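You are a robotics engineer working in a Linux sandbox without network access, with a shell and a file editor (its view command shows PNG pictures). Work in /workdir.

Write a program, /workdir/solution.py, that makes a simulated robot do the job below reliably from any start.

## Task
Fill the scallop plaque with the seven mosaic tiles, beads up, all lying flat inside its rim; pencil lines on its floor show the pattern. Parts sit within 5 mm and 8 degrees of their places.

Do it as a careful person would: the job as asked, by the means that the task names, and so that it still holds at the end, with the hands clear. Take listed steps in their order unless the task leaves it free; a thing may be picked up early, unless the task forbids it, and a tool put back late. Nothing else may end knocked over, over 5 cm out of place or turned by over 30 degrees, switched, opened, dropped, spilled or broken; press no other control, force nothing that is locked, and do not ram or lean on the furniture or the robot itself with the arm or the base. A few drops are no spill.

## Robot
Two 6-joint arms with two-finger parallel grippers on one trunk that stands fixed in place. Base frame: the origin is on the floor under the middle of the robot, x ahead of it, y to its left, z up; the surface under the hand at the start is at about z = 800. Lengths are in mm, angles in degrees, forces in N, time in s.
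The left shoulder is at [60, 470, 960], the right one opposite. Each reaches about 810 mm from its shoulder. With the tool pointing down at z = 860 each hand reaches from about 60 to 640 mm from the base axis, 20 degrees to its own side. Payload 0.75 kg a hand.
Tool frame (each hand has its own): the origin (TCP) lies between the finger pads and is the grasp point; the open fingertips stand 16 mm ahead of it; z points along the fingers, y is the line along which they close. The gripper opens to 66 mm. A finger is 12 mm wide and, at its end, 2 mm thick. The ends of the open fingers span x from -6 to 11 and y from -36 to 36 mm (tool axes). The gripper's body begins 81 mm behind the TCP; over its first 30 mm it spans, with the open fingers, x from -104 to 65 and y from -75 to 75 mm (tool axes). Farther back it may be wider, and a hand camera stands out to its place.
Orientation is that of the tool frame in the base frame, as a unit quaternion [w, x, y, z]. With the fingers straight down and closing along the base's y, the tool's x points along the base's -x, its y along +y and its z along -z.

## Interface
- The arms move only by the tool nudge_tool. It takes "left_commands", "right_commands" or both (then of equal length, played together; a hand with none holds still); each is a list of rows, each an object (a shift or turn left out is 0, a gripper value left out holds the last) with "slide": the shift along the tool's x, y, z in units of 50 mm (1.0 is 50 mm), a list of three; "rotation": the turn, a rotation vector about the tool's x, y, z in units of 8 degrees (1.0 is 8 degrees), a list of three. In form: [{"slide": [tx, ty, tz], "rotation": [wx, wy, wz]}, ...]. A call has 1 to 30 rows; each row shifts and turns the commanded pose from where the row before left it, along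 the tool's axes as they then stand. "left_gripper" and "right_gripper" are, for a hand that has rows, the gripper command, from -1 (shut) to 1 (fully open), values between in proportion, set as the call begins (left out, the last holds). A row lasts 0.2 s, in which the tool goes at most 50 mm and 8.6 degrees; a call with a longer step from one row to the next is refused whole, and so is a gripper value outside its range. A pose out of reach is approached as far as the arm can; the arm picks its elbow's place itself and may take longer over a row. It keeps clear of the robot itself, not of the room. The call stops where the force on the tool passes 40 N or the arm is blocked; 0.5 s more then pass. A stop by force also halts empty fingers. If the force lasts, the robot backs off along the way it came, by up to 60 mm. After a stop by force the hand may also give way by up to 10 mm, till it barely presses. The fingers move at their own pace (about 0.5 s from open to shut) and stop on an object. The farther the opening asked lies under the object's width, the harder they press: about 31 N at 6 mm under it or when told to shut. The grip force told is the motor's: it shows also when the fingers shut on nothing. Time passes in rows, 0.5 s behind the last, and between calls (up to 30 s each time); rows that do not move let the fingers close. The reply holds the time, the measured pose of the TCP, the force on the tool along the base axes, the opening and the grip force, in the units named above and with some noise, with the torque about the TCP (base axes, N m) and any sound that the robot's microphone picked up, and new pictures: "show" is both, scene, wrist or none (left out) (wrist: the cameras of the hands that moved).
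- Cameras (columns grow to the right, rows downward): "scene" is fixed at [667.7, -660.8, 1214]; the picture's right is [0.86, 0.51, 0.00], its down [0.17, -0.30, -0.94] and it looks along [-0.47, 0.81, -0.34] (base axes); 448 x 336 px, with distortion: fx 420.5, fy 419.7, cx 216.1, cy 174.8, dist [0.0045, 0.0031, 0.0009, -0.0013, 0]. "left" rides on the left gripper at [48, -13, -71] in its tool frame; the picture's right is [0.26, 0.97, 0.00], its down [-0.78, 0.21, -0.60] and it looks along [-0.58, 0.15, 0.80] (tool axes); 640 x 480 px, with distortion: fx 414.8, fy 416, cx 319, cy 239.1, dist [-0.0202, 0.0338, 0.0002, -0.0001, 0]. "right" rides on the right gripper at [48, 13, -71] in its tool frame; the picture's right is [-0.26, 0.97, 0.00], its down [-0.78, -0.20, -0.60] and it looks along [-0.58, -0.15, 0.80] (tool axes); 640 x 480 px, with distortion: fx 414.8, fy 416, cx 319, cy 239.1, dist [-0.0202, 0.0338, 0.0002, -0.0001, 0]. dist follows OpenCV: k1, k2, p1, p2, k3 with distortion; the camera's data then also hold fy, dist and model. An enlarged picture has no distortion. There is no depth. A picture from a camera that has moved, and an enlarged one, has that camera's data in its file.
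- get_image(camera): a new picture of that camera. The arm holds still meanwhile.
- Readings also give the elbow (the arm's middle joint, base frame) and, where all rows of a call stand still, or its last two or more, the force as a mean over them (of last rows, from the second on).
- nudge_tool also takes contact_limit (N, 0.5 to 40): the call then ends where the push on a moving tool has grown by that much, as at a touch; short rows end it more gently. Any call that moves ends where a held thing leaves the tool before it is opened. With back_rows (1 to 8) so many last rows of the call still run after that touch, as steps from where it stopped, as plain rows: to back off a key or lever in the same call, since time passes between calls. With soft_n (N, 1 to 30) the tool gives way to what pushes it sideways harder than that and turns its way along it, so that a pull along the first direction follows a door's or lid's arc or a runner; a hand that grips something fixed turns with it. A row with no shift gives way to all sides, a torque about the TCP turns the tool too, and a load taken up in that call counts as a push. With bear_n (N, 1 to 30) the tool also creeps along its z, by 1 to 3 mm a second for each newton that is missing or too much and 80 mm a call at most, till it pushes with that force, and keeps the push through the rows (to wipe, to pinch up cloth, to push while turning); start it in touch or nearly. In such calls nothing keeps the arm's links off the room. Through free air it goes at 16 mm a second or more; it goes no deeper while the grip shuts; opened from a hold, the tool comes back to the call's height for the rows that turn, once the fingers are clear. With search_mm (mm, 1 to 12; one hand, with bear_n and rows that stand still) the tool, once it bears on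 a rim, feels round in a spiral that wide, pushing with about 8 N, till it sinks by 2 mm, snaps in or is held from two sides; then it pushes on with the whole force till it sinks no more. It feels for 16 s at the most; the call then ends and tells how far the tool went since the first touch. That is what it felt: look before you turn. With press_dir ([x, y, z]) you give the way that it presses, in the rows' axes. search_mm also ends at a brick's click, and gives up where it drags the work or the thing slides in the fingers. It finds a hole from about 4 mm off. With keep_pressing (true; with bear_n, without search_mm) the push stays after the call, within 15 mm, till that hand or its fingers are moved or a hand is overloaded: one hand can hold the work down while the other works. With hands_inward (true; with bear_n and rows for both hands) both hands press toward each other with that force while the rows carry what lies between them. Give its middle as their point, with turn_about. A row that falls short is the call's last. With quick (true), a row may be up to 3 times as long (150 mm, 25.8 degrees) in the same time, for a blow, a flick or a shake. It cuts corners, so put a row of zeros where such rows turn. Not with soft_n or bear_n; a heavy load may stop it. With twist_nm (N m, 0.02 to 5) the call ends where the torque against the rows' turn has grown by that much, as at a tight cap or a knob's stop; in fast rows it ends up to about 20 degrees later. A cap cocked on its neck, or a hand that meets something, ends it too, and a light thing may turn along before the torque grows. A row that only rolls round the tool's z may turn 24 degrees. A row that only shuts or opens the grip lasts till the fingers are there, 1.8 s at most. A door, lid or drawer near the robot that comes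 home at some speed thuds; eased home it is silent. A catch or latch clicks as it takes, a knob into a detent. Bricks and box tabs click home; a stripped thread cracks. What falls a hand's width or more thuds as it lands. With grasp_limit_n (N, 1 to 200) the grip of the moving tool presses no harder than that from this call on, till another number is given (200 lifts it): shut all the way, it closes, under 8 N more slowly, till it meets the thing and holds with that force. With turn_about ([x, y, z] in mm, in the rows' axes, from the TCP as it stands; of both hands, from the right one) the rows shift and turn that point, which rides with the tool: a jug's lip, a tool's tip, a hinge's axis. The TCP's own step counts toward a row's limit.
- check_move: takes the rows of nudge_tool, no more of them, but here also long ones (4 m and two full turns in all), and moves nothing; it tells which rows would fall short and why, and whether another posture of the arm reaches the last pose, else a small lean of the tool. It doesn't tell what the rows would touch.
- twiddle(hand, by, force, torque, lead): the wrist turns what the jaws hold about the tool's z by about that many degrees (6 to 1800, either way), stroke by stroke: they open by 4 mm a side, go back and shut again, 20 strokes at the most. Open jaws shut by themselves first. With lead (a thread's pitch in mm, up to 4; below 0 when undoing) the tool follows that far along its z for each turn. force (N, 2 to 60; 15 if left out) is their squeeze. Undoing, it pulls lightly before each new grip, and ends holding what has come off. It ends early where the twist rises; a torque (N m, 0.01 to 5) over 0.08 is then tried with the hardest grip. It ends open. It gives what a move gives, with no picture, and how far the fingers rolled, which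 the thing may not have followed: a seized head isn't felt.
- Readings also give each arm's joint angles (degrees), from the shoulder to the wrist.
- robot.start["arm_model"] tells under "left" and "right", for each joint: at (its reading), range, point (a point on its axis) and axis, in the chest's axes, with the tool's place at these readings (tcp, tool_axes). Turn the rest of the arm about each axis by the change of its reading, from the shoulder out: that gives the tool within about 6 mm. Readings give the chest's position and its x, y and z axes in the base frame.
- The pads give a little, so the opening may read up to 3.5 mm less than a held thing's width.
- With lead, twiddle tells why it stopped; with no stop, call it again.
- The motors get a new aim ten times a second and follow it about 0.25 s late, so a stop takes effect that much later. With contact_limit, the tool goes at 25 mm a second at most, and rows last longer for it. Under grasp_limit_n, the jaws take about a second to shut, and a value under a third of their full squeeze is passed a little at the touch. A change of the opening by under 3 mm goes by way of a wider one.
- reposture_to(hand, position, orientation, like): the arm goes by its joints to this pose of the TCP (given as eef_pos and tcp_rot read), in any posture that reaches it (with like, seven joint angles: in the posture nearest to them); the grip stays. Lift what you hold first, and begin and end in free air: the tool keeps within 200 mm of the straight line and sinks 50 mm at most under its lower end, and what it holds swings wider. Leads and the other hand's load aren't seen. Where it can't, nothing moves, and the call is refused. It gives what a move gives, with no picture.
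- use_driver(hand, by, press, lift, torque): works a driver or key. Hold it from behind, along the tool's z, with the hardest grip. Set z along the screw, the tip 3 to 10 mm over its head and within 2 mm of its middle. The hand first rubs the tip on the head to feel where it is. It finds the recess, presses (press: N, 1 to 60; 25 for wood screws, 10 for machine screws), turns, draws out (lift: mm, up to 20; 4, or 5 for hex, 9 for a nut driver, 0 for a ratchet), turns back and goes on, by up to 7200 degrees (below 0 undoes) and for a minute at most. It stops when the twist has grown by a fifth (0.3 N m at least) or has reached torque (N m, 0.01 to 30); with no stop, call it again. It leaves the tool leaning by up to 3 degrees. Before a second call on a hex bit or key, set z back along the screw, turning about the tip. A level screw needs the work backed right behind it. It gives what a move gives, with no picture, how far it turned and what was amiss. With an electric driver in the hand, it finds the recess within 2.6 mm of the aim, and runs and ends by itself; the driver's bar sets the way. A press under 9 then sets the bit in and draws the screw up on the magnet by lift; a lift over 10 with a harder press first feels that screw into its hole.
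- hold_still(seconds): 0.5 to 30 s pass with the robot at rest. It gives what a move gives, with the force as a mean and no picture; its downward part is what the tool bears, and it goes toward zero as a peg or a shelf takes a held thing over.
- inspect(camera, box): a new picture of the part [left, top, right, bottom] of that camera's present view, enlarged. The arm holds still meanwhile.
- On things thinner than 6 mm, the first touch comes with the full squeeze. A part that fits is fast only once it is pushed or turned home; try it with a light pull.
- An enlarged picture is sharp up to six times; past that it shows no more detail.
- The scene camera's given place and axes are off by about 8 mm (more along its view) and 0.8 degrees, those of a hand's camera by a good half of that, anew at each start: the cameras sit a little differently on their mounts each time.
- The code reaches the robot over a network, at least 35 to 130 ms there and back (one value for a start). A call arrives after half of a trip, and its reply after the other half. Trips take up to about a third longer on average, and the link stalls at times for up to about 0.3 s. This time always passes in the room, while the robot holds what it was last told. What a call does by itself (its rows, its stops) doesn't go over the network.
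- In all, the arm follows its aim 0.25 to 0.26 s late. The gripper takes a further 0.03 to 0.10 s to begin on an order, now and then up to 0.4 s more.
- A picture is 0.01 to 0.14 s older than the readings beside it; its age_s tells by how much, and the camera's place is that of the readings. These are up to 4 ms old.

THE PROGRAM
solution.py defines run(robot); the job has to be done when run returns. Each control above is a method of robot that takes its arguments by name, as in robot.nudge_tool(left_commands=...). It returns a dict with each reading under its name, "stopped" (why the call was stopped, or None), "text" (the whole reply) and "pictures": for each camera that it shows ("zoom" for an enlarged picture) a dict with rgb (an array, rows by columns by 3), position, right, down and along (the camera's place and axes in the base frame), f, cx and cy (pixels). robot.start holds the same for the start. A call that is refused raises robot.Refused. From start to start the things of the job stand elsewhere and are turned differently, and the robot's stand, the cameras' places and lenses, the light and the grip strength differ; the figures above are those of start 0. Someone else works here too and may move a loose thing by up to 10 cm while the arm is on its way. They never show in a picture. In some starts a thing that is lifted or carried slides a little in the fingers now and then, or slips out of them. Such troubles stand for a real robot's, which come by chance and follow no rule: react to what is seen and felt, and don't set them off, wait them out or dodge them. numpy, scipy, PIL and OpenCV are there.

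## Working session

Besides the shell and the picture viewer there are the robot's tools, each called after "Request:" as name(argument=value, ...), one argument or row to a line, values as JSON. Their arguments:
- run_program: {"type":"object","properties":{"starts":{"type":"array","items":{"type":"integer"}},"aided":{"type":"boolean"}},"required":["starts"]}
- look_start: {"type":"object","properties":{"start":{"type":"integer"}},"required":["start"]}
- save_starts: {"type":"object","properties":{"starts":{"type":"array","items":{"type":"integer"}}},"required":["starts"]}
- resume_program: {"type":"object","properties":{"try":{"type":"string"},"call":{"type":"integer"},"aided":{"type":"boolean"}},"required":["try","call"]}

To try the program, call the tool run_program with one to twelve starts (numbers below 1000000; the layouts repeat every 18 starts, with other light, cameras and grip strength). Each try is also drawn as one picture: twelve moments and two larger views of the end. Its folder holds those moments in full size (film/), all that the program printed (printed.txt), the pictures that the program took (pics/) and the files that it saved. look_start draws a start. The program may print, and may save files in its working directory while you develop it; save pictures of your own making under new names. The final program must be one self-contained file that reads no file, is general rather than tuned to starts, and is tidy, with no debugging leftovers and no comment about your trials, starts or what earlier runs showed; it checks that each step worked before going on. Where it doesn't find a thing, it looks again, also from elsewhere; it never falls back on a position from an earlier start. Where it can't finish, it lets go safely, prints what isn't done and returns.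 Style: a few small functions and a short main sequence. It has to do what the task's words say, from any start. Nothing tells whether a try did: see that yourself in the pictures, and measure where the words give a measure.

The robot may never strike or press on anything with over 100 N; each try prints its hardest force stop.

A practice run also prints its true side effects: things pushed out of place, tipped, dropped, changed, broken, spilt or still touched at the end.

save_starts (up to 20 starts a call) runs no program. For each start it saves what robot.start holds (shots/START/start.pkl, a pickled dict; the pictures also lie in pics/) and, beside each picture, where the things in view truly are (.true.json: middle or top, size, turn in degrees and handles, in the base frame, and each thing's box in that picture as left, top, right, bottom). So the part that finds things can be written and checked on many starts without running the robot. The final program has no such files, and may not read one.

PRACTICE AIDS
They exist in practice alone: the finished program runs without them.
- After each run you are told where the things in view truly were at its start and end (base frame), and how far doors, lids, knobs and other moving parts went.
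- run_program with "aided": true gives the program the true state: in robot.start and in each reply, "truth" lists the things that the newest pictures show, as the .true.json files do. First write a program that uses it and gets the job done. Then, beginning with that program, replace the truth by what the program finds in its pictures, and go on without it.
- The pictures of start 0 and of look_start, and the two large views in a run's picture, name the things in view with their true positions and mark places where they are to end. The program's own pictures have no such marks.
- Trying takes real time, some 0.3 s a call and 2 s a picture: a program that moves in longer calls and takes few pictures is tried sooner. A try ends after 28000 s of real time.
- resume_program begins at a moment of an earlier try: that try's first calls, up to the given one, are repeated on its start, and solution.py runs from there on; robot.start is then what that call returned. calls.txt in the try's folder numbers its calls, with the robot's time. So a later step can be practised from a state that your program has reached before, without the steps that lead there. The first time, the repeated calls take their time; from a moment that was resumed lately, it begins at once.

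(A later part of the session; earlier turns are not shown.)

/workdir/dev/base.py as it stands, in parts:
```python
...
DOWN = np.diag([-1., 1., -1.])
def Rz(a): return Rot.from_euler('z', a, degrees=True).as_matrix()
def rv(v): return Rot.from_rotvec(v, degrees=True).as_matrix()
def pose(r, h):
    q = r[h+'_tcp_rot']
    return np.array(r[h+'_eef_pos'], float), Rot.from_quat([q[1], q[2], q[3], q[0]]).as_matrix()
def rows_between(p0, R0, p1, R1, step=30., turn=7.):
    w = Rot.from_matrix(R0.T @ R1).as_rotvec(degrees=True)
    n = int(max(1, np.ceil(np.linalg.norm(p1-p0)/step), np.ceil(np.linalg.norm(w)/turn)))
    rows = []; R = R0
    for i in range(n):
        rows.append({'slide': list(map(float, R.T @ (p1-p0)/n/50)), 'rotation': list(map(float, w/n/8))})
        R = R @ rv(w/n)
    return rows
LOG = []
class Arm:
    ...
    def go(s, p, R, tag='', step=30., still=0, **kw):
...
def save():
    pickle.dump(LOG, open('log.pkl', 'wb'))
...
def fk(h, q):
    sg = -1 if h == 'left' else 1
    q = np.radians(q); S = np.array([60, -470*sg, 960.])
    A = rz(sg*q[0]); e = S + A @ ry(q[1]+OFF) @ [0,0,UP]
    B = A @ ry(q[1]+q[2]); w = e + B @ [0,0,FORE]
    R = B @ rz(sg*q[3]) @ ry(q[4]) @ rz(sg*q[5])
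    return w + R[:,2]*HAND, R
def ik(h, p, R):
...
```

```bash
cd /workdir/dev; python3 - <<'E'
from base import *
L=pickle.load(open('../runs/006_start0/log.pkl','rb'))
for l in L[2:]:
    r=l['r']; p,R=pose(r,'left'); qc=ik('left',*l['cmd'])
    print('%-7s %5.1f'%(l['tag'],r['t']), p, (np.delete(r['left_joint angles'],2)-qc).round(1), r['left_contact_force'])
print(L[5]['r']['text'])
E
```

```text
above     6.2 [424.8 154.3 876.3] [ 0.2  0.1 -1.  -0.2  0.8  0.5] [1.9, -1.4, 3.4]
hold      7.3 [424.5 154.3 875.3] [ 0.2  0.1 -0.9 -0.2  0.6  0.5] [1.6, 0.1, 3.3]
hold      8.4 [424.3 154.4 874.9] [ 0.2  0.2 -0.9 -0.2  0.6  0.5] [1.6, -1.2, 3.6]
hold      9.5 [424.  154.5 874.8] [ 0.2  0.2 -0.9 -0.2  0.6  0.5] [1.0, -0.7, 2.7]
hold     10.7 [423.8 154.6 874.4] [ 0.2  0.2 -0.8 -0.2  0.6  0.5] [-1.0, 0.8, 3.1]
hold     11.8 [423.7 154.8 874. ] [ 0.2  0.2 -0.8 -0.2  0.6  0.5] [-0.8, 0.8, 2.6]
hold     12.9 [423.6 154.8 873.8] [ 0.2  0.2 -0.8 -0.2  0.6  0.5] [-0.6, 0.8, 2.4]
hold     14.0 [423.5 154.8 873.5] [ 0.2  0.3 -0.8 -0.2  0.6  0.5] [-1.6, 1.4, 1.6]
hold     15.1 [423.5 154.8 873.3] [ 0.2  0.3 -0.8 -0.3  0.5  0.5] [-1.6, 1.5, 1.5]
centre   15.9 [424.6 154.4 875.1] [ 0.   1.3 -0.1 -0.2  0.4  0. ] [-4.4, 4.4, -2.9]
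hold     17.1 [424.8 154.1 875.6] [ 0.   1.3 -0.2 -0.2  0.4  0. ] [-4.2, 4.6, -2.2]
hold     18.2 [424.8 154.  875.8] [ 0.   1.3 -0.3 -0.2  0.4  0. ] [-2.5, 2.8, -2.5]
hold     19.3 [425.  153.8 876.1] [ 0.   1.3 -0.3 -0.2  0.4  0. ] [-3.1, 2.6, -2.6]
hold     20.4 [425.2 153.4 876.4] [ 0.   1.2 -0.4 -0.2  0.4  0. ] [-2.1, 2.0, -1.4]
hold     21.6 [425.3 153.3 876.7] [ 0.   1.2 -0.4 -0.2  0.4  0. ] [-1.3, 2.1, -2.3]
hold     22.7 [425.4 153.1 876.9] [ 0.   1.2 -0.4 -0.2  0.5  0. ] [-0.9, 1.3, -2.6]
hold     23.8 [425.2 153.  877.2] [ 0.   1.2 -0.5 -0.2  0.5  0. ] [-0.2, 1.5, -2.4]
hold     24.9 [425.3 152.9 877.4] [ 0.   1.2 -0.5 -0.2  0.5  0. ] [-0.6, 0.6, -2.2]
hold     26.1 [425.3 152.8 877.6] [ 0.   1.2 -0.5 -0.2  0.5  0. ] [-0.3, 0.5, -1.1]
hold     27.2 [425.4 152.8 877.6] [ 0.1  1.2 -0.5 -0.2  0.5  0. ] [0.2, 0.7, -1.6]
zero     28.0 [425.4 152.7 877.7] [ 0.1  1.2 -0.5 -0.2  0.5  0. ] [-0.1, -0.1, -1.2]
zero     28.9 [425.4 152.7 877.8] [ 0.1  1.2 -0.5 -0.2  0.5  0. ] [-0.2, 0.4, -2.1]
zero     29.7 [425.4 152.6 877.9] [ 0.1  1.2 -0.5 -0.2  0.5  0. ] [-0.4, 1.1, -0.6]
zero     30.5 [425.5 152.6 878. ] [ 0.1  1.2 -0.6 -0.2  0.5  0. ] [0.4, 0.4, -1.3]
zero     31.4 [425.5 152.6 878.1] [ 0.1  1.2 -0.6 -0.2  0.5  0. ] [1.0, 0.0, -1.2]
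zero     32.2 [425.6 152.6 878.6] [ 0.1  1.2 -0.6 -0.2  0.5  0. ] [0.5, -0.1, -1.4]
zero     33.0 [425.6 152.6 878.7] [ 0.1  1.1 -0.6 -0.2  0.5  0. ] [0.4, 0.3, -0.6]
zero     33.9 [425.6 152.6 878.7] [ 0.1  1.1 -0.6 -0.2  0.5  0. ] [0.9, 0.0, -0.9]
zero     34.7 [425.6 152.5 878.8] [ 0.1  1.1 -0.6 -0.2  0.5  0. ] [-0.2, 1.4, -1.1]
zero     35.5 [425.6 152.5 878.9] [ 0.1  1.1 -0.6 -0.2  0.5  0. ] [0.4, 0.6, -0.8]
hold     40.1 [425.7 152.5 879.1] [ 0.1  1.1 -0.6 -0.3  0.5  0. ] [1.3, 0.3, -1.6]
hold     44.8 [425.7 152.4 879.4] [ 0.1  1.1 -0.6 -0.3  0.6  0. ] [0.5, -0.8, -0.5]
hold     49.4 [425.5 152.4 879.6] [ 0.1  1.  -0.6 -0.3  0.6  0. ] [1.2, 0.3, -0.4]
hold     54.0 [425.5 152.3 879.8] [ 0.1  1.  -0.6 -0.3  0.6  0. ] [-0.6, 0.0, -1.1]
hold     58.6 [425.5 152.3 879.9] [ 0.1  1.  -0.6 -0.3  0.6  0. ] [1.0, 0.0, -0.2]
hold     63.3 [425.5 152.3 880.1] [ 0.1  1.  -0.6 -0.3  0.6  0.1] [0.4, -0.4, -1.1]
hold     67.9 [425.8 152.2 880.2] [ 0.1  1.  -0.6 -0.3  0.6  0.1] [0.8, -1.3, 0.4]
hold     72.5 [425.8 152.1 880.4] [ 0.1  1.  -0.6 -0.3  0.6  0.1] [0.2, -0.1, -0.4]
zero10   75.4 [425.8 152.1 880.4] [ 0.1  0.9 -0.6 -0.3  0.6  0.1] [0.0, -0.2, 0.3]
zero10   78.2 [425.8 152.1 880.5] [ 0.1  0.9 -0.6 -0.3  0.6  0.1] [0.3, -0.9, -1.6]
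zero10   81.1 [425.9 152.1 880.6] [ 0.1  0.9 -0.6 -0.3  0.6  0.1] [0.8, -0.2, -0.6]
zero10   83.9 [425.9 152.1 880.6] [ 0.1  0.9 -0.6 -0.3  0.6  0.1] [0.9, -1.1, -0.2]
zerolim  85.3 [425.9 152.1 880.7] [ 0.1  0.9 -0.6 -0.3  0.6  0.1] [0.4, -0.7, 0.1]
zerolim  86.8 [425.9 152.1 880.7] [ 0.1  0.9 -0.6 -0.3  0.6  0.1] [0.1, -1.0, -0.2]
zerolim  88.2 [425.9 152.1 880.7] [ 0.1  0.9 -0.6 -0.3  0.6  0.1] [0.0, -0.1, -1.2]
zerolim  89.6 [425.9 152.1 880.7] [ 0.1  0.9 -0.6 -0.3  0.6  0.1] [0.2, -0.3, -0.1]
step     90.5 [426.3 152.2 881. ] [ 0.3  0.6 -0.2 -0.3  0.4  0.3] [-6.7, 4.1, -1.3]
hold     92.6 [427.  152.8 881.1] [ 0.2  0.6 -0.3 -0.3  0.4  0.3] [-4.1, 3.3, -1.5]
hold     94.7 [427.4 152.7 881.4] [ 0.2  0.6 -0.3 -0.3  0.4  0.3] [-4.0, 3.2, -0.6]
hold     96.8 [427.7 152.3 881.8] [ 0.1  0.6 -0.4 -0.3  0.4  0.3] [-3.5, 3.4, -0.3]
step     97.7 [428.4 153.2 881.7] [ 0.2  0.9 -0.8 -0.3  0.6  0.4] [0.6, -1.0, 0.3]
hold     99.8 [428.4 153.4 881.6] [ 0.2  0.9 -0.8 -0.3  0.6  0.4] [0.5, -0.6, 0.4]
hold    101.9 [428.4 153.6 881.5] [ 0.2  0.9 -0.7 -0.3  0.6  0.4] [0.6, -0.5, 0.9]
hold    104.0 [428.4 153.7 881.4] [ 0.2  0.9 -0.7 -0.3  0.6  0.4] [0.1, -1.0, -0.4]
step    104.9 [427.9 154.1 881.4] [ 0.2  1.  -0.5 -0.3  0.5  0.4] [-2.8, 2.4, -0.7]
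hold    107.0 [428.1 154.1 881.7] [ 0.2  1.  -0.6 -0.3  0.5  0.3] [-2.4, 2.0, -0.9]
hold    109.1 [428.3 153.9 882. ] [ 0.2  1.  -0.6 -0.3  0.5  0.3] [-1.3, 1.3, -0.8]
hold    111.3 [428.4 153.9 882.2] [ 0.1  1.  -0.7 -0.3  0.6  0.3] [-1.4, 0.6, -0.8]
step    112.1 [428.2 154.1 882. ] [-0.1  1.3 -1.1 -0.3  0.8  0.1] [6.1, -5.4, -0.5]
hold    114.2 [427.9 154.3 881.8] [ 0.   1.3 -1.  -0.3  0.8  0.1] [4.2, -3.2, 0.2]
hold    116.3 [427.8 154.3 881.8] [ 0.   1.3 -1.  -0.3  0.8  0.1] [4.0, -3.6, -0.2]
hold    118.5 [427.6 154.4 881.7] [ 0.   1.3 -0.9 -0.3  0.8  0.1] [4.0, -2.5, -0.9]
step    119.4 [426.6 153.9 881.7] [-0.1  1.  -0.5 -0.3  0.6 -0.1] [-1.6, 2.8, -1.8]
hold    121.5 [426.6 153.6 882. ] [-0.1  0.9 -0.6 -0.3  0.6 -0.1] [-1.1, 1.7, -1.1]
hold    123.6 [426.8 153.  882.1] [ 0.   0.9 -0.6 -0.3  0.6 -0.1] [-0.3, 1.5, -1.7]
hold    125.8 [426.8 152.8 882.3] [ 0.   0.9 -0.7 -0.3  0.6  0. ] [-0.2, 1.3, -1.2]
step    126.6 [427.1 152.6 882.3] [ 0.   0.8 -0.9 -0.3  0.8  0. ] [3.8, -3.3, 1.0]
hold    128.7 [426.9 152.7 882. ] [ 0.   0.8 -0.8 -0.3  0.7  0. ] [2.6, -2.0, 1.1]
hold    130.8 [426.8 152.8 881.8] [ 0.   0.8 -0.7 -0.3  0.7  0. ] [1.7, -2.1, -0.1]
hold    132.9 [426.7 152.9 881.7] [ 0.   0.8 -0.7 -0.3  0.7  0. ] [1.8, -2.1, 0.5]
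t: 9.5
left_eef_pos: [424.0, 154.5, 874.8]
left_tcp_rot: [0.003, 0.171, 0.985, 0.0]
left_contact_force: [1.0, -0.7, 2.7]
left_mean force: [1.1, -0.64, 2.83]
left_wrist_torque: [0.08, 0.19, 0.03]
left_finger_gap: 19.9
left_grasp_force: 0.1
left_joint angles: [41.0, 30.5, 0.0, 81.8, -0.2, 67.5, 21.3]
left_elbow: [214.0, 337.1, 1188.0]
right_eef_pos: [252.5, -300.6, 1020.1]
right_tcp_rot: [-0.003, 0.001, 1.0, 0.003]
right_contact_force: [3.5, 4.6, 0.4]
right_mean force: [3.97, 4.15, 0.89]
right_wrist_torque: [0.05, -0.12, -0.01]
right_finger_gap: 66.1
right_grasp_force: 0.0
right_joint angles: [41.0, -18.8, 0.0, 117.1, 0.5, 81.7, 40.9]
right_elbow: [29.9, -496.1, 1263.1]
chest position: [-0.1, -0.1, 960.0]
chest axes: [[1.0, 0.0, 0.0], [0.0, 1.0, 0.0], [0.0, 0.0, 1.0]]
```

```bash
cd /workdir/dev; python3 - <<'E'
from base import *
L=pickle.load(open('../runs/005_start0/log.pkl','rb'))
def jac(h,q):
    p,R=fk(h,q); J=[]
    for j in range(6):
        d=np.zeros(6); d[j]=1e-3; P,Q=fk(h,q+d); J.append(np.r_[(P-p)/1000, Rot.from_matrix(Q@R.T).as_rotvec()]/np.radians(1e-3))
    return np.array(J).T
q0=ik('left',*L[3]['cmd'])
for l in L[3:50]:
    r=l['r']; qc=ik('left',*l['cmd']); q=np.delete(r['left_joint angles'],2)
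    tau=jac('left',q).T@np.r_[r['left_contact_force'],r['left_wrist_torque']]
    print((qc-q0).round(2),(q-q0.round(1)).round(1), tau.round(2))
E
```

```text
[0. 0. 0. 0. 0. 0.] [ 0.2  0.3 -1.1 -0.2  0.6  0.7] [-0.61 -1.45 -1.06 -0.14 -0.    0.04]
[ 0.06 -0.16 -0.1   0.09  0.09  0.09] [ 0.2  0.3 -1.1 -0.2  0.6  0.7] [-0.03 -1.19 -1.07  0.08 -0.33  0.04]
[ 0.13 -0.32 -0.2   0.18  0.17  0.18] [ 0.2  0.3 -1.   0.   0.6  0.3] [ 0.06 -1.08 -1.56 -0.02 -0.63  0.03]
[ 0.19 -0.49 -0.3   0.26  0.26  0.26] [ 0.2  0.3 -1.   0.   0.6  0.3] [ 0.13 -0.18 -0.36  0.01 -0.3   0.03]
[ 0.25 -0.65 -0.4   0.35  0.35  0.35] [ 0.2  0.3 -1.   0.   0.9  0.3] [-0.09 -0.47 -1.17 -0.03 -0.55  0.01]
[ 0.31 -0.81 -0.5   0.44  0.44  0.44] [ 0.2  0.3 -1.   0.   0.8  0.3] [-0.32  0.61  0.34 -0.14 -0.02 -0.02]
[ 0.38 -0.97 -0.6   0.53  0.53  0.53] [ 0.4  0.3 -1.   0.   0.8  0.4] [-0.69  0.41 -0.14 -0.26 -0.36 -0.02]
[ 0.44 -1.14 -0.7   0.61  0.61  0.61] [ 0.4  0.3 -1.   0.   0.8  0.7] [-0.01  0.73 -0.23 -0.06 -0.51 -0.05]
[ 0.5 -1.3 -0.8  0.7  0.7  0.7] [ 0.5  0.3 -1.   0.   0.9  0.8] [-0.39  0.81  0.04 -0.27 -0.49 -0.05]
[ 0.56 -1.46 -0.9   0.79  0.79  0.79] [ 0.5  0.3 -1.   0.2  0.9  0.8] [ 0.02  0.72 -0.97 -0.13 -0.92 -0.06]
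[ 0.62 -1.63 -1.    0.88  0.87  0.88] [ 0.5  0.2 -1.   0.5  0.9  0.8] [ 0.26  1.47  0.42  0.03 -0.42 -0.01]
[ 0.69 -1.79 -1.1   0.96  0.96  0.96] [ 0.6  0.2 -1.1  0.5  1.2  0.8] [ 0.24  1.84  1.43 -0.02  0.16 -0.08]
[ 0.75 -1.95 -1.2   1.05  1.05  1.05] [ 0.6  0.2 -1.2  0.8  1.3  0.8] [ 0.49  1.59  0.42  0.12 -0.44 -0.  ]
[ 0.81 -2.11 -1.3   1.14  1.14  1.14] [ 0.7  0.  -1.2  0.8  1.3  0.8] [-0.29  1.57  0.58 -0.13 -0.37  0.01]
[ 0.88 -2.27 -1.4   1.23  1.22  1.23] [ 0.8  0.  -1.5  0.8  1.6  1. ] [-0.28  2.37  1.8  -0.17  0.19 -0.04]
[ 0.94 -2.44 -1.5   1.31  1.31  1.31] [ 0.8 -0.2 -1.6  0.8  1.8  1.4] [-0.19  2.78  1.63 -0.1  -0.12 -0.03]
[ 1.  -2.6 -1.6  1.4  1.4  1.4] [ 0.9 -0.6 -1.6  0.9  1.6  1.4] [ 0.01  1.11 -1.08 -0.08 -1.15 -0.04]
[ 0.94 -2.44 -1.5   1.31  1.31  1.31] [ 0.9 -0.6 -1.6  1.1  1.4  1.4] [-0.12  0.01 -2.43 -0.06 -1.71 -0.02]
[ 0.88 -2.28 -1.4   1.23  1.23  1.23] [ 0.9 -0.6 -1.6  0.9  1.5  1.4] [ 0.05  1.37  0.36  0.08 -0.48  0.02]
[ 0.82 -2.12 -1.3   1.14  1.14  1.14] [ 0.9 -0.6 -1.6  0.9  1.4  1.4] [ 0.11 -0.12 -1.65  0.11 -1.05 -0.02]
[ 0.75 -1.96 -1.21  1.06  1.06  1.06] [ 0.9 -0.7 -1.5  0.9  1.2  1.4] [ 0.25  0.69  0.3   0.12 -0.19  0.03]
[ 0.69 -1.8  -1.11  0.97  0.97  0.97] [ 0.8 -0.7 -1.5  0.9  1.4  1.3] [-0.23  0.27 -0.6  -0.1  -0.54  0.03]
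[ 0.63 -1.64 -1.01  0.88  0.88  0.88] [ 0.7 -0.7 -1.5  0.9  1.3  1.2] [-0.19 -0.25 -1.24 -0.03 -0.67  0.04]
[ 0.57 -1.48 -0.91  0.8   0.8   0.8 ] [ 0.6 -0.7 -1.5  0.9  1.3  0.7] [0.57 0.57 1.02 0.33 0.37 0.07]
[ 0.51 -1.32 -0.81  0.71  0.71  0.71] [ 0.6 -0.7 -1.5  0.9  1.3  0.6] [ 0.19 -1.51 -2.36  0.17 -1.    0.04]
[ 0.45 -1.16 -0.71  0.62  0.62  0.62] [ 0.5 -0.7 -1.4  0.9  1.1  0.5] [ 0.4  -1.32 -2.05  0.25 -0.82  0.06]
[ 0.38 -1.   -0.62  0.54  0.54  0.54] [ 0.5 -0.7 -1.3  0.7  1.   0.5] [-0.06 -0.79 -0.93  0.07 -0.45  0.04]
[ 0.32 -0.84 -0.52  0.45  0.45  0.45] [ 0.5 -0.7 -1.1  0.5  0.9  0.5] [-0.18 -1.35 -1.62  0.04 -0.48  0.04]
[ 0.26 -0.68 -0.42  0.37  0.37  0.37] [ 0.4 -0.6 -1.   0.3  0.7  0.5] [ 0.06 -1.47 -1.56  0.09 -0.39  0.  ]
[ 0.2  -0.52 -0.32  0.28  0.28  0.28] [ 0.3 -0.6 -0.7  0.3  0.4  0.5] [-0.   -1.74 -1.89  0.13 -0.51  0.05]
[ 0.14 -0.36 -0.22  0.19  0.19  0.19] [ 0.3 -0.5 -0.7 -0.1  0.4  0.5] [ 0.1  -1.32 -0.58  0.14  0.08  0.01]
[ 0.08 -0.2  -0.12  0.11  0.11  0.11] [ 0.3 -0.2 -0.7 -0.1  0.5  0.5] [-0.2  -0.05  1.14 -0.07  0.75  0.01]
[ 0.02 -0.04 -0.02  0.02  0.02  0.02] [ 0.2 -0.1 -0.6 -0.1  0.5  0.4] [ 0.09 -1.22 -0.85  0.07 -0.13  0.03]
[-0.05  0.12  0.07 -0.06 -0.06 -0.06] [ 0.1  0.  -0.5 -0.3  0.3  0.3] [ 0.57 -0.64  0.13  0.31  0.31  0.04]
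[-0.11  0.28  0.17 -0.15 -0.15 -0.15] [ 0.1  0.1 -0.4 -0.5  0.3  0.2] [ 0.03 -1.7  -1.42  0.11 -0.23  0.07]
[-0.17  0.44  0.27 -0.24 -0.24 -0.24] [ 0.   0.1  0.1 -0.5 -0.2  0.1] [ 0.47 -1.45 -1.38  0.26 -0.27  0.06]
[-0.23  0.6   0.37 -0.32 -0.32 -0.32] [-0.1  0.5  0.1 -0.5 -0.1  0.1] [ 0.23 -0.31  0.43  0.13  0.38  0.02]
[-0.29  0.76  0.47 -0.41 -0.41 -0.41] [-0.2  0.6  0.1 -0.5 -0.1 -0.1] [ 0.43 -0.49  0.05  0.2   0.3   0.04]
[-0.35  0.92  0.57 -0.5  -0.5  -0.5 ] [-0.3  0.8  0.1 -0.7 -0.2 -0.2] [0.08 0.37 1.21 0.14 0.6  0.06]
[-0.42  1.08  0.66 -0.58 -0.58 -0.58] [-0.3  1.1  0.1 -0.8 -0.1 -0.2] [ 0.17 -0.59  0.55  0.17  0.7   0.07]
[-0.48  1.24  0.76 -0.67 -0.67 -0.67] [-0.3  1.1  0.1 -0.8 -0.3 -0.3] [ 0.25 -2.04 -1.91  0.16 -0.39  0.02]
[-0.54  1.4   0.86 -0.75 -0.75 -0.75] [-0.4  1.4  0.2 -0.9 -0.4 -0.5] [ 0.16 -0.87 -0.09  0.04  0.25 -0.02]
[-0.6   1.56  0.96 -0.84 -0.84 -0.84] [-0.5  1.5  0.3 -0.9 -0.5 -0.6] [-0.25 -1.58 -1.36 -0.07 -0.2   0.03]
[-0.54  1.4   0.86 -0.76 -0.76 -0.76] [-0.5  1.5  0.3 -0.9 -0.5 -0.6] [ 0.26 -0.37  0.27  0.13  0.26 -0.01]
[-0.48  1.25  0.77 -0.67 -0.67 -0.67] [-0.5  1.5  0.3 -0.9 -0.2 -0.6] [-0.21  0.65  2.14 -0.06  1.18  0.02]
[-0.42  1.09  0.67 -0.59 -0.59 -0.59] [-0.5  1.5  0.3 -0.9  0.  -0.6] [-0.21  0.8   3.02 -0.11  1.77 -0.04]
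[-0.36  0.94  0.58 -0.5  -0.5  -0.5 ] [-0.4  1.5  0.2 -0.9 -0.2 -0.5] [-0.25 -0.35 -0.87 -0.14 -0.35 -0.04]
```

```bash
cd /workdir; cat dev/base.py > solution.py; cat >> solution.py <<'E'
def run(robot):
    L, R_ = Arm(robot, 'left'), Arm(robot, 'right')
    T = {t['name'].split()[0]: t for t in robot.start['truth']}
    R_.go([250, -300, 1020], DOWN, 'away')
    c = np.array(T['scallop']['centre'])
    p = c + [0, 0, 60]; R = Rz(-20) @ DOWN
    robot.reposture_to(hand='left', position=list(map(float, p+[0,0,60])), orientation=list(map(float, Rot.from_matrix(R).as_quat()[[3,0,1,2]])))
    L.p, L.R = p+[0,0,60], R
    L.go(p, R, 'above')
    L.go(p+[0,0,8], R, 'centre')
    r = robot.hold_still(seconds=30); LOG.append(dict(tag='hold', h='left', cmd=(L.p, L.R), r=r))
    p = L.p
    for a in (0.001, 0.02, 0.3):
        for i in range(10): L.go(p+[a*(i%2),0,0], R, 'x%g'%a, still=3)
    for i in range(12): L.go(p+[0.1*i,0,0], R, 'ramp', still=3)
    for i in range(8): L.go(p, Rz(.1*i) @ R, 'yaw', still=3)
    save()
E
```

```text
(no output)
```

Request:
run_program(
  starts=[0],
  aided=true,
)

```text
start 0: the program ran to its end; ended at 109 s after 55 calls; force stops 0; side effects: none; picture: runs/007_start0/film.png
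truly, at the start (base frame, mm): scallop plaque middle [423.0, 157.0, 811.0], turned 7.0 degrees; yellow mosaic tile middle [404.0, 8.0, 812.0], turned 39.0 degrees; teal mosaic tile middle [312.0, -146.0, 812.0], turned -21.0 degrees; pink mosaic tile middle [536.0, 437.0, 812.0], turned 65.0 degrees; blue mosaic tile middle [412.0, 355.0, 812.0], turned -22.0 degrees; purple mosaic tile middle [444.0, -137.0, 812.0], turned -1.0 degrees; green mosaic tile middle [313.0, 304.0, 812.0], turned 2.0 degrees; orange mosaic tile middle [389.0, 439.0, 812.0], turned 1.0 degrees; cream chipboard tag middle [655.0, 300.0, 801.0], turned -94.0 degrees; dark tag with a powdered star middle [655.0, 395.0, 801.0], turned -81.0 degrees
truly, at the end (base frame, mm): scallop plaque middle [423.0, 157.0, 811.0], turned 7.0 degrees; yellow mosaic tile middle [404.0, 8.0, 812.0], turned 39.0 degrees; teal mosaic tile middle [312.0, -146.0, 812.0], turned -21.0 degrees; pink mosaic tile middle [536.0, 437.0, 812.0], turned 65.0 degrees; blue mosaic tile middle [412.0, 355.0, 812.0], turned -22.0 degrees; purple mosaic tile middle [444.0, -137.0, 812.0], turned -1.0 degrees; green mosaic tile middle [313.0, 304.0, 812.0], turned 2.0 degrees; orange mosaic tile middle [389.0, 439.0, 812.0], turned 1.0 degrees; cream chipboard tag middle [655.0, 300.0, 801.0], turned -94.0 degrees; printed sheet of ice creams middle [712.0, 17.0, 801.0], its own corners [[663.0, 59.0, 800.0], [661.0, -21.0, 800.0], [761.0, -24.0, 800.0], [763.0, 56.0, 800.0]], 100% lying open; dark tag with a powdered star middle [655.0, 395.0, 801.0], turned -81.0 degrees; glue cap middle [560.0, -450.0, 813.0], turned -90.0 degrees
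08] F [2.1, -1.7, 0.5] gap 66.1 None
x0.3 left t 80.1 cmd [423.3 157.  879. ] err [ -2.3   1.4 -10. ] rot [0.9  1.12 0.08] F [-0.3, -0.2, 0.0] gap 66.1 None
ramp left t 81.5 cmd [423. 157. 879.] err [ -2.    1.5 -10. ] rot [0.9  1.12 0.08] F [0.7, -0.5, 0.1] gap 66.1 None
ramp left t 83.0 cmd [423.1 157.  879. ] err [ -2.1   1.5 -10. ] rot [0.9  1.12 0.08] F [2.2, -2.1, 1.5] gap 66.1 None
ramp left t 84.4 cmd [423.2 157.  879. ] err [ -2.2   1.6 -10. ] rot [0.9  1.12 0.08] F [0.9, 0.0, -0.2] gap 66.1 None
ramp left t 85.8 cmd [423.3 157.  879. ] err [ -2.2   1.6 -10. ] rot [0.9  1.12 0.08] F [-0.2, 0.4, 0.3] gap 66.1 None
ramp left t 87.3 cmd [423.4 157.  879. ] err [ -2.3   1.7 -10. ] rot [0.9  1.12 0.08] F [0.4, 0.1, -0.4] gap 66.1 None
ramp left t 88.7 cmd [423.5 157.  879. ] err [ -2.3   1.8 -10. ] rot [0.9  1.12 0.08] F [-0.1, -0.4, -0.9] gap 66.1 None
ramp left t 90.2 cmd [423.6 157.  879. ] err [ -2.4   1.8 -10. ] rot [0.9  1.12 0.08] F [0.5, -0.6, -1.0] gap 66.1 None
ramp left t 91.6 cmd [423.7 157.  879. ] err [ -2.5   1.8 -10. ] rot [0.9  1.12 0.08] F [0.5, -0.9, -0.7] gap 66.1 None
ramp left t 93.1 cmd [423.8 157.  879. ] err [-2.4  1.8 -9.9] rot [0.9  1.12 0.19] F [-3.0, 1.6, -0.8] gap 66.1 None
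ramp left t 94.5 cmd [423.9 157.  879. ] err [-2.4  1.7 -9.8] rot [0.9  1.12 0.19] F [-1.9, 2.5, -0.8] gap 66.1 None
ramp left t 95.9 cmd [424. 157. 879.] err [-2.6  1.6 -9.6] rot [0.88 1.01 0.19] F [-3.9, 3.4, -0.1] gap 66.1 None
ramp left t 97.4 cmd [424.1 157.  879. ] err [-2.6  1.5 -9.5] rot [0.78 1.14 0.19] F [-3.0, 2.1, -0.2] gap 66.1 None
yaw left t 98.8 cmd [423. 157. 879.] err [-1.4  1.5 -9.5] rot [0.78 1.14 0.19] F [0.7, -0.1, -0.4] gap 66.1 None
yaw left t 100.2 cmd [423. 157. 879.] err [-1.5  1.6 -9.5] rot [0.78 1.14 0.09] F [1.0, -1.1, -0.3] gap 66.1 None
yaw left t 101.7 cmd [423. 157. 879.] err [-1.6  1.6 -9.6] rot [ 0.87  1.01 -0.01] F [2.2, -1.5, 0.4] gap 66.1 None
yaw left t 103.1 cmd [423. 157. 879.] err [-1.7  1.6 -9.7] rot [ 0.87  1.01 -0.22] F [1.0, -0.7, 0.3] gap 66.1 None
yaw left t 104.5 cmd [423. 157. 879.] err [-1.3  1.2 -9.9] rot [ 0.74  0.92 -0.1 ] F [4.1, -2.4, 0.7] gap 66.1 None
yaw left t 106.0 cmd [423. 157. 879.] err [-1.5  1.2 -9.9] rot [ 0.76  1.03 -0.2 ] F [-2.0, 2.3, -1.0] gap 66.1 None
yaw left t 107.5 cmd [423. 157. 879.] err [-1.4  1.1 -9.8] rot [ 0.76  1.03 -0.3 ] F [-1.1, 2.5, -0.7] gap 66.1 None
yaw left t 108.9 cmd [423. 157. 879.] err [-1.6  1.2 -9.9] rot [ 0.76  1.03 -0.4 ] F [1.5, -1.1, 0.3] gap 66.1 None
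```

```bash
cd /workdir/dev; python3 - <<'E'
from base import *
L=pickle.load(open('../runs/007_start0/log.pkl','rb'))
for l in L[1:]:
    r=l['r']; p,R=pose(r,'left'); qc=ik('left',*l['cmd'])
    print('%-6s'%(l['tag']), (p-L[3]['cmd'][0]).round(1), (np.delete(r['left_joint angles'],2)-qc).round(1), r.get('left_mean force'), r['left_wrist_torque'])
E
```

```text
above  [ 0.6 -0.1 -8.6] [-0.1  0.7 -0.8 -0.1  0.8  0.1] None [0.16, 0.09, 0.01]
centre [-1.3  1.5 -9.5] [ 0.   1.3 -0.1 -0.1  0.1  0.1] None [-0.09, -0.23, -0.02]
hold   [-1.6  1.  -9.3] [ 0.   1.4 -0.2  0.   0.3  0.1] [-0.74, 0.73, -0.13] [-0.01, -0.06, 0.02]
x0.001 [-1.6  1.  -9.3] [ 0.   1.4 -0.2  0.   0.3  0.1] [-0.24, 0.36, -0.01] [-0.02, -0.04, 0.0]
x0.001 [-1.7  1.  -9.3] [ 0.   1.4 -0.2  0.   0.3  0.1] [-0.17, 0.32, -0.02] [-0.02, -0.03, -0.01]
x0.001 [-1.7  1.  -9.3] [ 0.   1.4 -0.2  0.   0.3  0.1] [-0.37, 0.37, 0.1] [0.0, -0.03, 0.01]
x0.001 [-1.7  1.  -9.3] [ 0.   1.4 -0.2  0.   0.3  0. ] [-0.39, 0.34, -0.2] [-0.04, 0.01, -0.03]
x0.001 [-1.7  1.  -9.3] [ 0.   1.4 -0.2  0.   0.3  0. ] [0.01, 0.43, 0.02] [0.01, 0.02, 0.0]
x0.001 [-1.7  1.  -9.4] [ 0.   1.4 -0.2  0.   0.3  0. ] [0.09, 0.08, 0.18] [0.01, -0.05, -0.03]
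x0.001 [-1.7  1.  -9.4] [ 0.   1.4 -0.2  0.   0.3  0. ] [-0.07, 0.27, 0.13] [0.0, -0.05, 0.0]
x0.001 [-1.7  0.9 -9.4] [ 0.   1.4 -0.2  0.   0.3  0. ] [-0.12, 0.02, -0.03] [0.0, 0.0, -0.01]
x0.001 [-1.8  0.9 -9.4] [ 0.   1.4 -0.2  0.   0.3  0. ] [0.06, 0.09, -0.04] [0.02, 0.01, 0.0]
x0.001 [-1.8  0.9 -9.4] [ 0.   1.4 -0.2  0.   0.3  0. ] [-0.28, 0.09, -0.14] [-0.02, 0.0, 0.01]
x0.02  [-1.8  0.9 -9.4] [ 0.   1.4 -0.2  0.   0.3  0. ] [-0.19, -0.1, 0.21] [0.03, -0.03, -0.03]
x0.02  [-1.8  0.9 -9.4] [ 0.   1.4 -0.2  0.   0.3  0. ] [-0.23, 0.07, 0.06] [0.05, -0.03, -0.03]
x0.02  [-1.8  0.9 -9.4] [ 0.   1.4 -0.2  0.   0.3  0. ] [-0.2, 0.21, 0.1] [0.01, -0.06, 0.0]
x0.02  [-1.8  0.9 -9.4] [ 0.   1.4 -0.2  0.   0.3  0. ] [-0.27, 0.18, 0.05] [-0.02, 0.03, 0.0]
x0.02  [-1.8  0.9 -9.5] [ 0.   1.4 -0.2  0.   0.3  0. ] [-0.48, -0.04, -0.13] [0.02, -0.01, -0.01]
x0.02  [-1.8  0.9 -9.5] [ 0.   1.4 -0.2  0.   0.3  0. ] [-0.15, -0.02, -0.02] [0.03, -0.04, -0.03]
x0.02  [-1.8  0.9 -9.5] [ 0.   1.4 -0.2  0.1  0.3  0. ] [-0.02, 0.26, 0.2] [-0.01, -0.04, 0.0]
x0.02  [-1.8  0.9 -9.5] [ 0.   1.4 -0.2  0.1  0.3  0. ] [-0.07, -0.02, 0.16] [0.02, -0.03, 0.01]
x0.02  [-1.8  0.9 -9.5] [ 0.   1.4 -0.2  0.1  0.3  0. ] [-0.33, -0.1, 0.21] [-0.03, 0.01, 0.01]
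x0.02  [-1.8  0.9 -9.5] [ 0.   1.4 -0.2  0.1  0.3  0. ] [-0.07, -0.12, 0.2] [-0.02, -0.07, -0.04]
x0.3   [-1.9  0.9 -9.5] [ 0.   1.4 -0.2  0.1  0.3  0. ] [-0.26, 0.12, 0.15] [-0.01, -0.01, 0.03]
x0.3   [-1.7  0.8 -9.4] [ 0.1  1.3 -0.2  0.1  0.3  0.1] [-3.66, 3.11, -0.68] [-0.11, -0.07, 0.04]
x0.3   [-1.6  0.8 -9.3] [ 0.   1.4 -0.3  0.1  0.4  0. ] [-1.07, 0.69, 0.12] [0.0, -0.05, 0.03]
x0.3   [-1.5  0.9 -9.3] [ 0.1  1.3 -0.3  0.1  0.3  0.1] [-0.77, 0.73, -0.17] [-0.01, 0.0, -0.01]
x0.3   [-1.6  1.  -9.4] [ 0.   1.4 -0.2  0.1  0.4  0. ] [3.14, -2.89, 0.77] [0.08, 0.09, 0.02]
x0.3   [-1.8  1.1 -9.6] [ 0.1  1.3 -0.2  0.1  0.2  0.1] [3.47, -3.03, 0.84] [0.1, 0.08, 0.01]
x0.3   [-1.9  1.3 -9.8] [ 0.   1.4 -0.2  0.1  0.3  0. ] [2.88, -2.69, 0.75] [0.09, 0.05, 0.03]
x0.3   [-1.9  1.3 -9.8] [ 0.1  1.3 -0.1  0.1  0.2  0.1] [2.6, -2.13, 0.68] [0.12, 0.05, 0.02]
x0.3   [-2.   1.3 -9.9] [ 0.   1.4 -0.1  0.1  0.3  0. ] [2.03, -1.5, 0.43] [0.06, 0.1, 0.04]
x0.3   [ -2.    1.4 -10. ] [ 0.1  1.3 -0.1  0.1  0.2  0.1] [1.45, -0.99, 0.53] [0.05, 0.01, 0.0]
ramp   [ -2.    1.5 -10. ] [ 0.   1.4 -0.1  0.1  0.3  0. ] [-0.13, -0.07, -0.13] [-0.02, 0.0, 0.03]
ramp   [ -2.    1.5 -10. ] [ 0.   1.4 -0.1  0.1  0.3  0. ] [1.47, -1.44, 0.6] [0.14, 0.09, -0.01]
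ramp   [ -2.    1.6 -10. ] [ 0.   1.3 -0.1  0.1  0.2  0. ] [0.1, -0.09, -0.34] [0.0, -0.01, 0.01]
ramp   [ -1.9   1.6 -10. ] [ 0.1  1.3 -0.1  0.1  0.2  0.1] [0.38, -0.44, -0.14] [-0.02, 0.01, 0.01]
ramp   [ -1.9   1.7 -10. ] [ 0.1  1.3 -0.   0.1  0.2  0.1] [0.0, -0.55, -0.14] [0.0, -0.02, 0.03]
ramp   [ -1.8   1.8 -10. ] [ 0.1  1.3 -0.   0.1  0.2  0.1] [0.11, -0.53, -0.23] [-0.04, 0.01, 0.05]
ramp   [ -1.8   1.8 -10. ] [-0.   1.3  0.   0.1  0.2  0.1] [0.2, -0.18, -0.11] [0.01, -0.04, 0.05]
ramp   [ -1.8   1.8 -10. ] [-0.   1.3  0.   0.1  0.2  0.1] [0.15, -0.34, -0.49] [-0.01, 0.0, 0.01]
ramp   [-1.6  1.8 -9.9] [-0.   1.3  0.1  0.1  0.2  0.1] [-2.3, 2.13, -0.47] [-0.01, 0.0, 0.04]
ramp   [-1.5  1.7 -9.8] [0.  1.2 0.1 0.1 0.2 0.1] [-2.54, 2.16, -0.73] [-0.09, -0.13, -0.04]
ramp   [-1.6  1.6 -9.6] [0.  1.2 0.  0.1 0.2 0.1] [-3.76, 2.65, -0.55] [-0.05, -0.05, 0.01]
ramp   [-1.5  1.5 -9.5] [0.  1.2 0.  0.1 0.2 0.1] [-3.28, 2.54, -0.62] [-0.01, -0.07, 0.02]
yaw    [-1.4  1.5 -9.5] [-0.1  1.4 -0.2  0.1  0.3  0. ] [0.38, -0.62, 0.01] [0.01, 0.03, 0.0]
yaw    [-1.5  1.6 -9.5] [-0.1  1.4 -0.2  0.1  0.3 -0.1] [0.49, -0.7, 0.17] [0.04, 0.0, 0.03]
yaw    [-1.6  1.6 -9.6] [-0.1  1.4 -0.2  0.1  0.3 -0.2] [2.24, -1.52, 0.61] [0.04, 0.02, -0.02]
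yaw    [-1.7  1.6 -9.7] [-0.1  1.4 -0.1  0.1  0.3 -0.3] [1.84, -1.27, 0.62] [0.09, 0.05, -0.02]
yaw    [-1.3  1.2 -9.9] [-0.1  1.4 -0.1  0.1  0.1 -0.1] [3.01, -2.68, 0.61] [0.04, 0.04, 0.02]
yaw    [-1.5  1.2 -9.9] [ 0.   1.4 -0.1  0.   0.1 -0.2] [-1.42, 1.52, -0.56] [-0.19, -0.11, -0.02]
yaw    [-1.4  1.1 -9.8] [ 0.   1.4 -0.1  0.   0.1 -0.3] [-2.3, 1.8, -0.62] [-0.14, -0.09, 0.01]
yaw    [-1.6  1.2 -9.9] [ 0.   1.4 -0.1  0.   0.1 -0.4] [1.97, -1.58, 0.13] [-0.09, -0.02, 0.05]
```

```bash
cd /workdir; cat dev/base.py > solution.py; cat >> solution.py <<'E'
def jac(h,q):
    p,R=fk(h,q); J=[]
    for j in range(6):
        d=np.zeros(6); d[j]=1e-3; P,Q=fk(h,q+d); J.append(np.r_[(P-p), Rot.from_matrix(Q@R.T).as_rotvec(degrees=True)]/1e-3)
    return np.array(J).T
class Fine(Arm):
    lo = np.array([-.2, .2, -.5, -.25, -.25, -.35]); hi = np.array([.2, 2.4, .8, .25, .45, .35])
    def q(s): return ik(s.h, *pose(s.r, s.h))
    def cmd(s, u, still, tag):
        q0 = s.q(); p, R = fk(s.h, u)
        s.r = s.robot.nudge_tool(**{s.h+'_commands': rows_between(s.p, s.R, p, R)+[{}]*still}); s.p, s.R = p, R
        q = s.q(); d = q-q0
        s.lo = np.where(d > .4, s.lo+.3*(q-u-s.lo), s.lo); s.hi = np.where(d < -.4, s.hi+.3*(q-u-s.hi), s.hi)
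        LOG.append(dict(tag=tag, h=s.h, u=u, q=q, r=s.r, n=still))
    def settle(s, p, R, G, still, n=8):
        out = []
        for i in range(n):
            P, Q = pose(s.r, s.h); q = s.q()
            x = np.r_[p-P, Rot.from_matrix(R@Q.T).as_rotvec(degrees=True)]
            out.append('%.1f/%.1f' % (np.hypot(*x[:2]), x[2]))
            x[3:5] = np.sign(x[3:5])*np.maximum(np.abs(x[3:5])-.3, 0)
            e = np.linalg.solve(jac(s.h, q), x); w = (s.hi-s.lo)/2
            d = np.sign(e)*np.minimum(np.abs(e)*G, np.abs(e)+w-.1)
            s.cmd(q+d-(s.hi+s.lo)/2, still, 'settle')
        print(G, still, ' '.join(out), 'yaw %.1f' % x[5])
def run(robot):
    L, R_ = Fine(robot, 'left'), Arm(robot, 'right')
    R_.go([250, -300, 1020], DOWN, 'away')
    rng = np.random.default_rng(0); t0 = time.time()
    for p, R in ((np.array([400, 150, 880.]), Rz(-20) @ DOWN), (np.array([500, 0, 880.]), Rz(-45) @ DOWN @ rv([0,-25,0]))):
        robot.reposture_to(hand='left', position=list(map(float, p+[0,0,60])), orientation=list(map(float, Rot.from_matrix(R).as_quat()[[3,0,1,2]])))
        L.p, L.R = p+[0,0,60], R
        L.go(p, R, 'above'); q0 = L.q()
        for s in (1, -1, 1, -1, 1, -1): L.cmd(q0+s*np.array([1.5,-2.5,-2,2,2,2]), 2, 'learn')
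        print(L.lo, L.hi)
        for G, still in ((4, 1), (4, 6), (7, 2), (2.5, 10)):
            for k in range(3): L.settle(p+rng.normal(0, 2.5, 3), Rz(rng.normal(0, 1)) @ R, G, still)
        print(L.lo, L.hi, time.time()-t0)
    save()
E
```

```text
(no output)
```

Request:
run_program(
  starts=[2],
)

```text
start 2: the program ran to its end; ended at 356 s after 209 calls; force stops 0; side effects: none; picture: runs/008_start2/film.png
truly, at the start (base frame, mm): scallop plaque middle [302.0, 131.0, 811.0], turned -85.0 degrees; yellow mosaic tile middle [425.0, -114.0, 812.0], turned 172.0 degrees; teal mosaic tile middle [285.0, -145.0, 812.0], turned 116.0 degrees; pink mosaic tile middle [315.0, 357.0, 812.0], turned -175.0 degrees; blue mosaic tile middle [437.0, 304.0, 812.0], turned -32.0 degrees; purple mosaic tile middle [263.0, -30.0, 812.0], turned -145.0 degrees; green mosaic tile middle [479.0, 395.0, 812.0], turned 60.0 degrees; orange mosaic tile middle [473.0, 182.0, 812.0], turned -119.0 degrees; printed sheet of ice creams middle [662.0, -33.0, 801.0], its own corners [[613.0, 9.0, 800.0], [611.0, -71.0, 800.0], [711.0, -74.0, 800.0], [713.0, 6.0, 800.0]], 100% lying open; cream chipboard tag middle [605.0, 250.0, 801.0], turned -94.0 degrees
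truly, at the end (base frame, mm): scallop plaque middle [302.0, 131.0, 811.0], turned -85.0 degrees; yellow mosaic tile middle [425.0, -114.0, 812.0], turned 172.0 degrees; teal mosaic tile middle [285.0, -145.0, 812.0], turned 116.0 degrees; pink mosaic tile middle [315.0, 357.0, 812.0], turned -175.0 degrees; blue mosaic tile middle [437.0, 304.0, 812.0], turned -32.0 degrees; purple mosaic tile middle [263.0, -30.0, 812.0], turned -145.0 degrees; green mosaic tile middle [479.0, 395.0, 812.0], turned 60.0 degrees; orange mosaic tile middle [473.0, 182.0, 812.0], turned -119.0 degrees; printed sheet of ice creams middle [662.0, -33.0, 801.0], its own corners [[613.0, 9.0, 800.0], [611.0, -71.0, 800.0], [711.0, -74.0, 800.0], [713.0, 6.0, 800.0]], 100% lying open; mint daisy middle [746.0, -72.0, 813.0], turned -61.0 degrees; periwinkle daisy middle [743.0, -100.0, 818.0], turned -61.0 degrees; blush flower middle [769.0, -83.0, 808.0], turned -61.0 degrees; cream chipboard tag middle [605.0, 250.0, 801.0], turned -94.0 degrees; pale pink flower middle [698.0, -215.0, 827.0], turned -90.0 degrees; blush flower middle [767.0, -111.0, 813.0], turned -61.0 degrees; periwinkle daisy middle [783.0, -59.0, 813.0], turned -61.0 degrees

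above left t 5.3 cmd [400. 150. 880.] err [ 1.2 -0.5 -0.1] rot [ 0.27  0.19 -0.04] F [1.2, -1.0, 3.6] gap 66.0 None
[-0.08  0.19 -0.22 -0.18 -0.12 -0.11] [0.21 2.44 0.67 0.17 0.37 0.36]
4 1 18.1/30.8 0.8/0.2 0.4/0.3 0.4/0.2 0.9/0.3 0.5/0.5 0.4/1.0 0.5/0.9 yaw 0.1
4 1 1.8/2.5 1.1/1.9 0.8/1.7 0.7/2.5 1.1/2.2 0.9/2.1 0.8/1.8 0.8/1.4 yaw 0.1
4 1 4.8/-3.8 2.6/-0.3 1.5/0.2 1.9/0.2 1.8/0.2 1.7/0.1 1.7/0.0 0.7/0.0 yaw -0.0
4 6 4.6/-1.5 1.4/1.3 1.3/1.1 1.0/1.0 1.0/1.0 1.0/0.8 1.0/0.6 1.1/0.4 yaw 0.0
4 6 4.3/5.5 0.9/-0.1 0.1/-2.1 0.3/-1.2 0.4/-1.1 0.5/-1.1 0.5/-1.0 0.7/-1.0 yaw 0.0
4 6 3.8/-3.7 0.8/0.4 0.3/0.3 0.1/-0.1 0.8/0.0 0.7/0.0 0.6/-0.1 0.5/-0.1 yaw 0.2
7 2 3.9/-0.3 1.4/0.4 1.3/-0.6 1.2/-0.7 1.1/-0.8 1.1/-0.7 0.9/-0.3 0.9/0.8 yaw 0.2
7 2 4.0/-0.1 3.1/0.3 2.9/0.2 2.8/0.1 2.7/-0.1 2.3/0.2 2.2/0.1 2.0/0.7 yaw 0.1
7 2 0.9/3.0 1.5/2.0 1.6/1.6 1.6/0.9 1.5/0.7 1.4/0.6 1.0/0.9 0.9/0.7 yaw 0.1
2.5 10 2.9/2.1 2.0/0.2 1.3/-0.0 1.1/0.1 1.0/0.1 0.9/0.1 1.0/0.1 0.9/0.1 yaw 0.1
2.5 10 4.1/1.4 1.1/0.4 0.9/1.7 0.7/0.6 0.8/0.2 0.9/-0.0 0.8/0.4 0.7/-0.3 yaw 0.0
2.5 10 6.0/-0.1 1.2/0.7 1.8/-2.4 1.4/-2.0 1.2/-1.8 0.6/-1.1 0.4/-0.8 0.6/-0.9 yaw -0.1
[-0.07  0.22 -0.2  -0.1   0.22 -0.17] [0.21 2.52 0.46 0.17 0.29 0.26] 176.49321675300598
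above left t 181.5 cmd [500.   0. 880.] err [-1.1  3.  -3.9] rot [0.76 0.7  0.06] F [2.1, -2.2, 3.5] gap 66.0 None
[-0.05  0.33  0.07 -0.19  0.23 -0.06] [0.18 2.93 0.31 0.25 0.08 0.26]
4 1 18.7/48.9 4.1/3.8 1.8/3.2 2.0/-4.0 0.3/1.7 0.8/1.7 1.4/0.3 1.4/4.6 yaw 0.1
4 1 5.4/-1.4 3.6/2.7 3.2/1.8 2.5/-0.4 2.8/-0.7 2.8/2.6 3.0/0.6 2.6/0.2 yaw 0.1
4 1 1.7/0.3 0.7/0.3 0.6/0.3 0.6/0.2 0.6/0.1 0.6/0.2 0.5/0.2 0.5/0.2 yaw -0.1
4 6 5.5/7.4 1.7/-1.2 1.7/-1.3 1.6/-1.1 1.6/-0.9 1.5/-1.0 1.4/-0.8 1.2/-0.7 yaw 0.0
4 6 1.9/-1.1 0.8/-0.5 0.5/-1.5 0.4/-1.8 0.4/-1.6 0.5/-1.5 0.5/-1.3 1.3/1.6 yaw -0.2
4 6 5.2/-4.8 2.8/1.9 1.4/0.8 1.6/-0.4 2.5/4.8 0.7/1.2 1.2/-0.4 0.8/1.8 yaw -0.0
7 2 4.9/2.3 1.4/0.9 0.8/0.4 0.6/0.2 0.5/0.4 1.3/-1.5 0.7/-2.0 2.1/4.4 yaw -0.1
7 2 8.4/-6.2 1.7/-2.1 1.2/-1.6 2.4/0.8 2.1/-1.4 1.2/-0.5 0.9/-0.4 0.8/-0.6 yaw -0.1
7 2 4.1/-0.9 0.9/-0.7 0.9/-0.2 3.0/-4.5 3.9/-4.7 2.4/-0.2 2.2/-0.1 1.8/0.3 yaw 0.2
2.5 10 6.4/2.7 1.7/-0.7 2.1/-0.6 1.9/-0.1 1.7/-0.4 1.5/-0.8 1.6/-1.1 1.7/-1.2 yaw 0.1
2.5 10 3.6/-3.3 1.1/-0.7 0.8/-0.7 0.6/-0.6 1.0/-0.6 0.5/-1.1 1.4/-1.4 1.5/-2.2 yaw -0.0
2.5 10 4.7/-1.3 0.9/0.6 0.9/-0.4 1.3/-0.9 2.2/-3.4 3.0/-5.4 3.2/-5.8 3.6/-6.2 yaw -0.2
[-0.11  0.26  0.66  0.02  0.23 -0.17] [ 0.1   2.73  0.8   0.05 -0.27  0.06] 342.106636762619
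```

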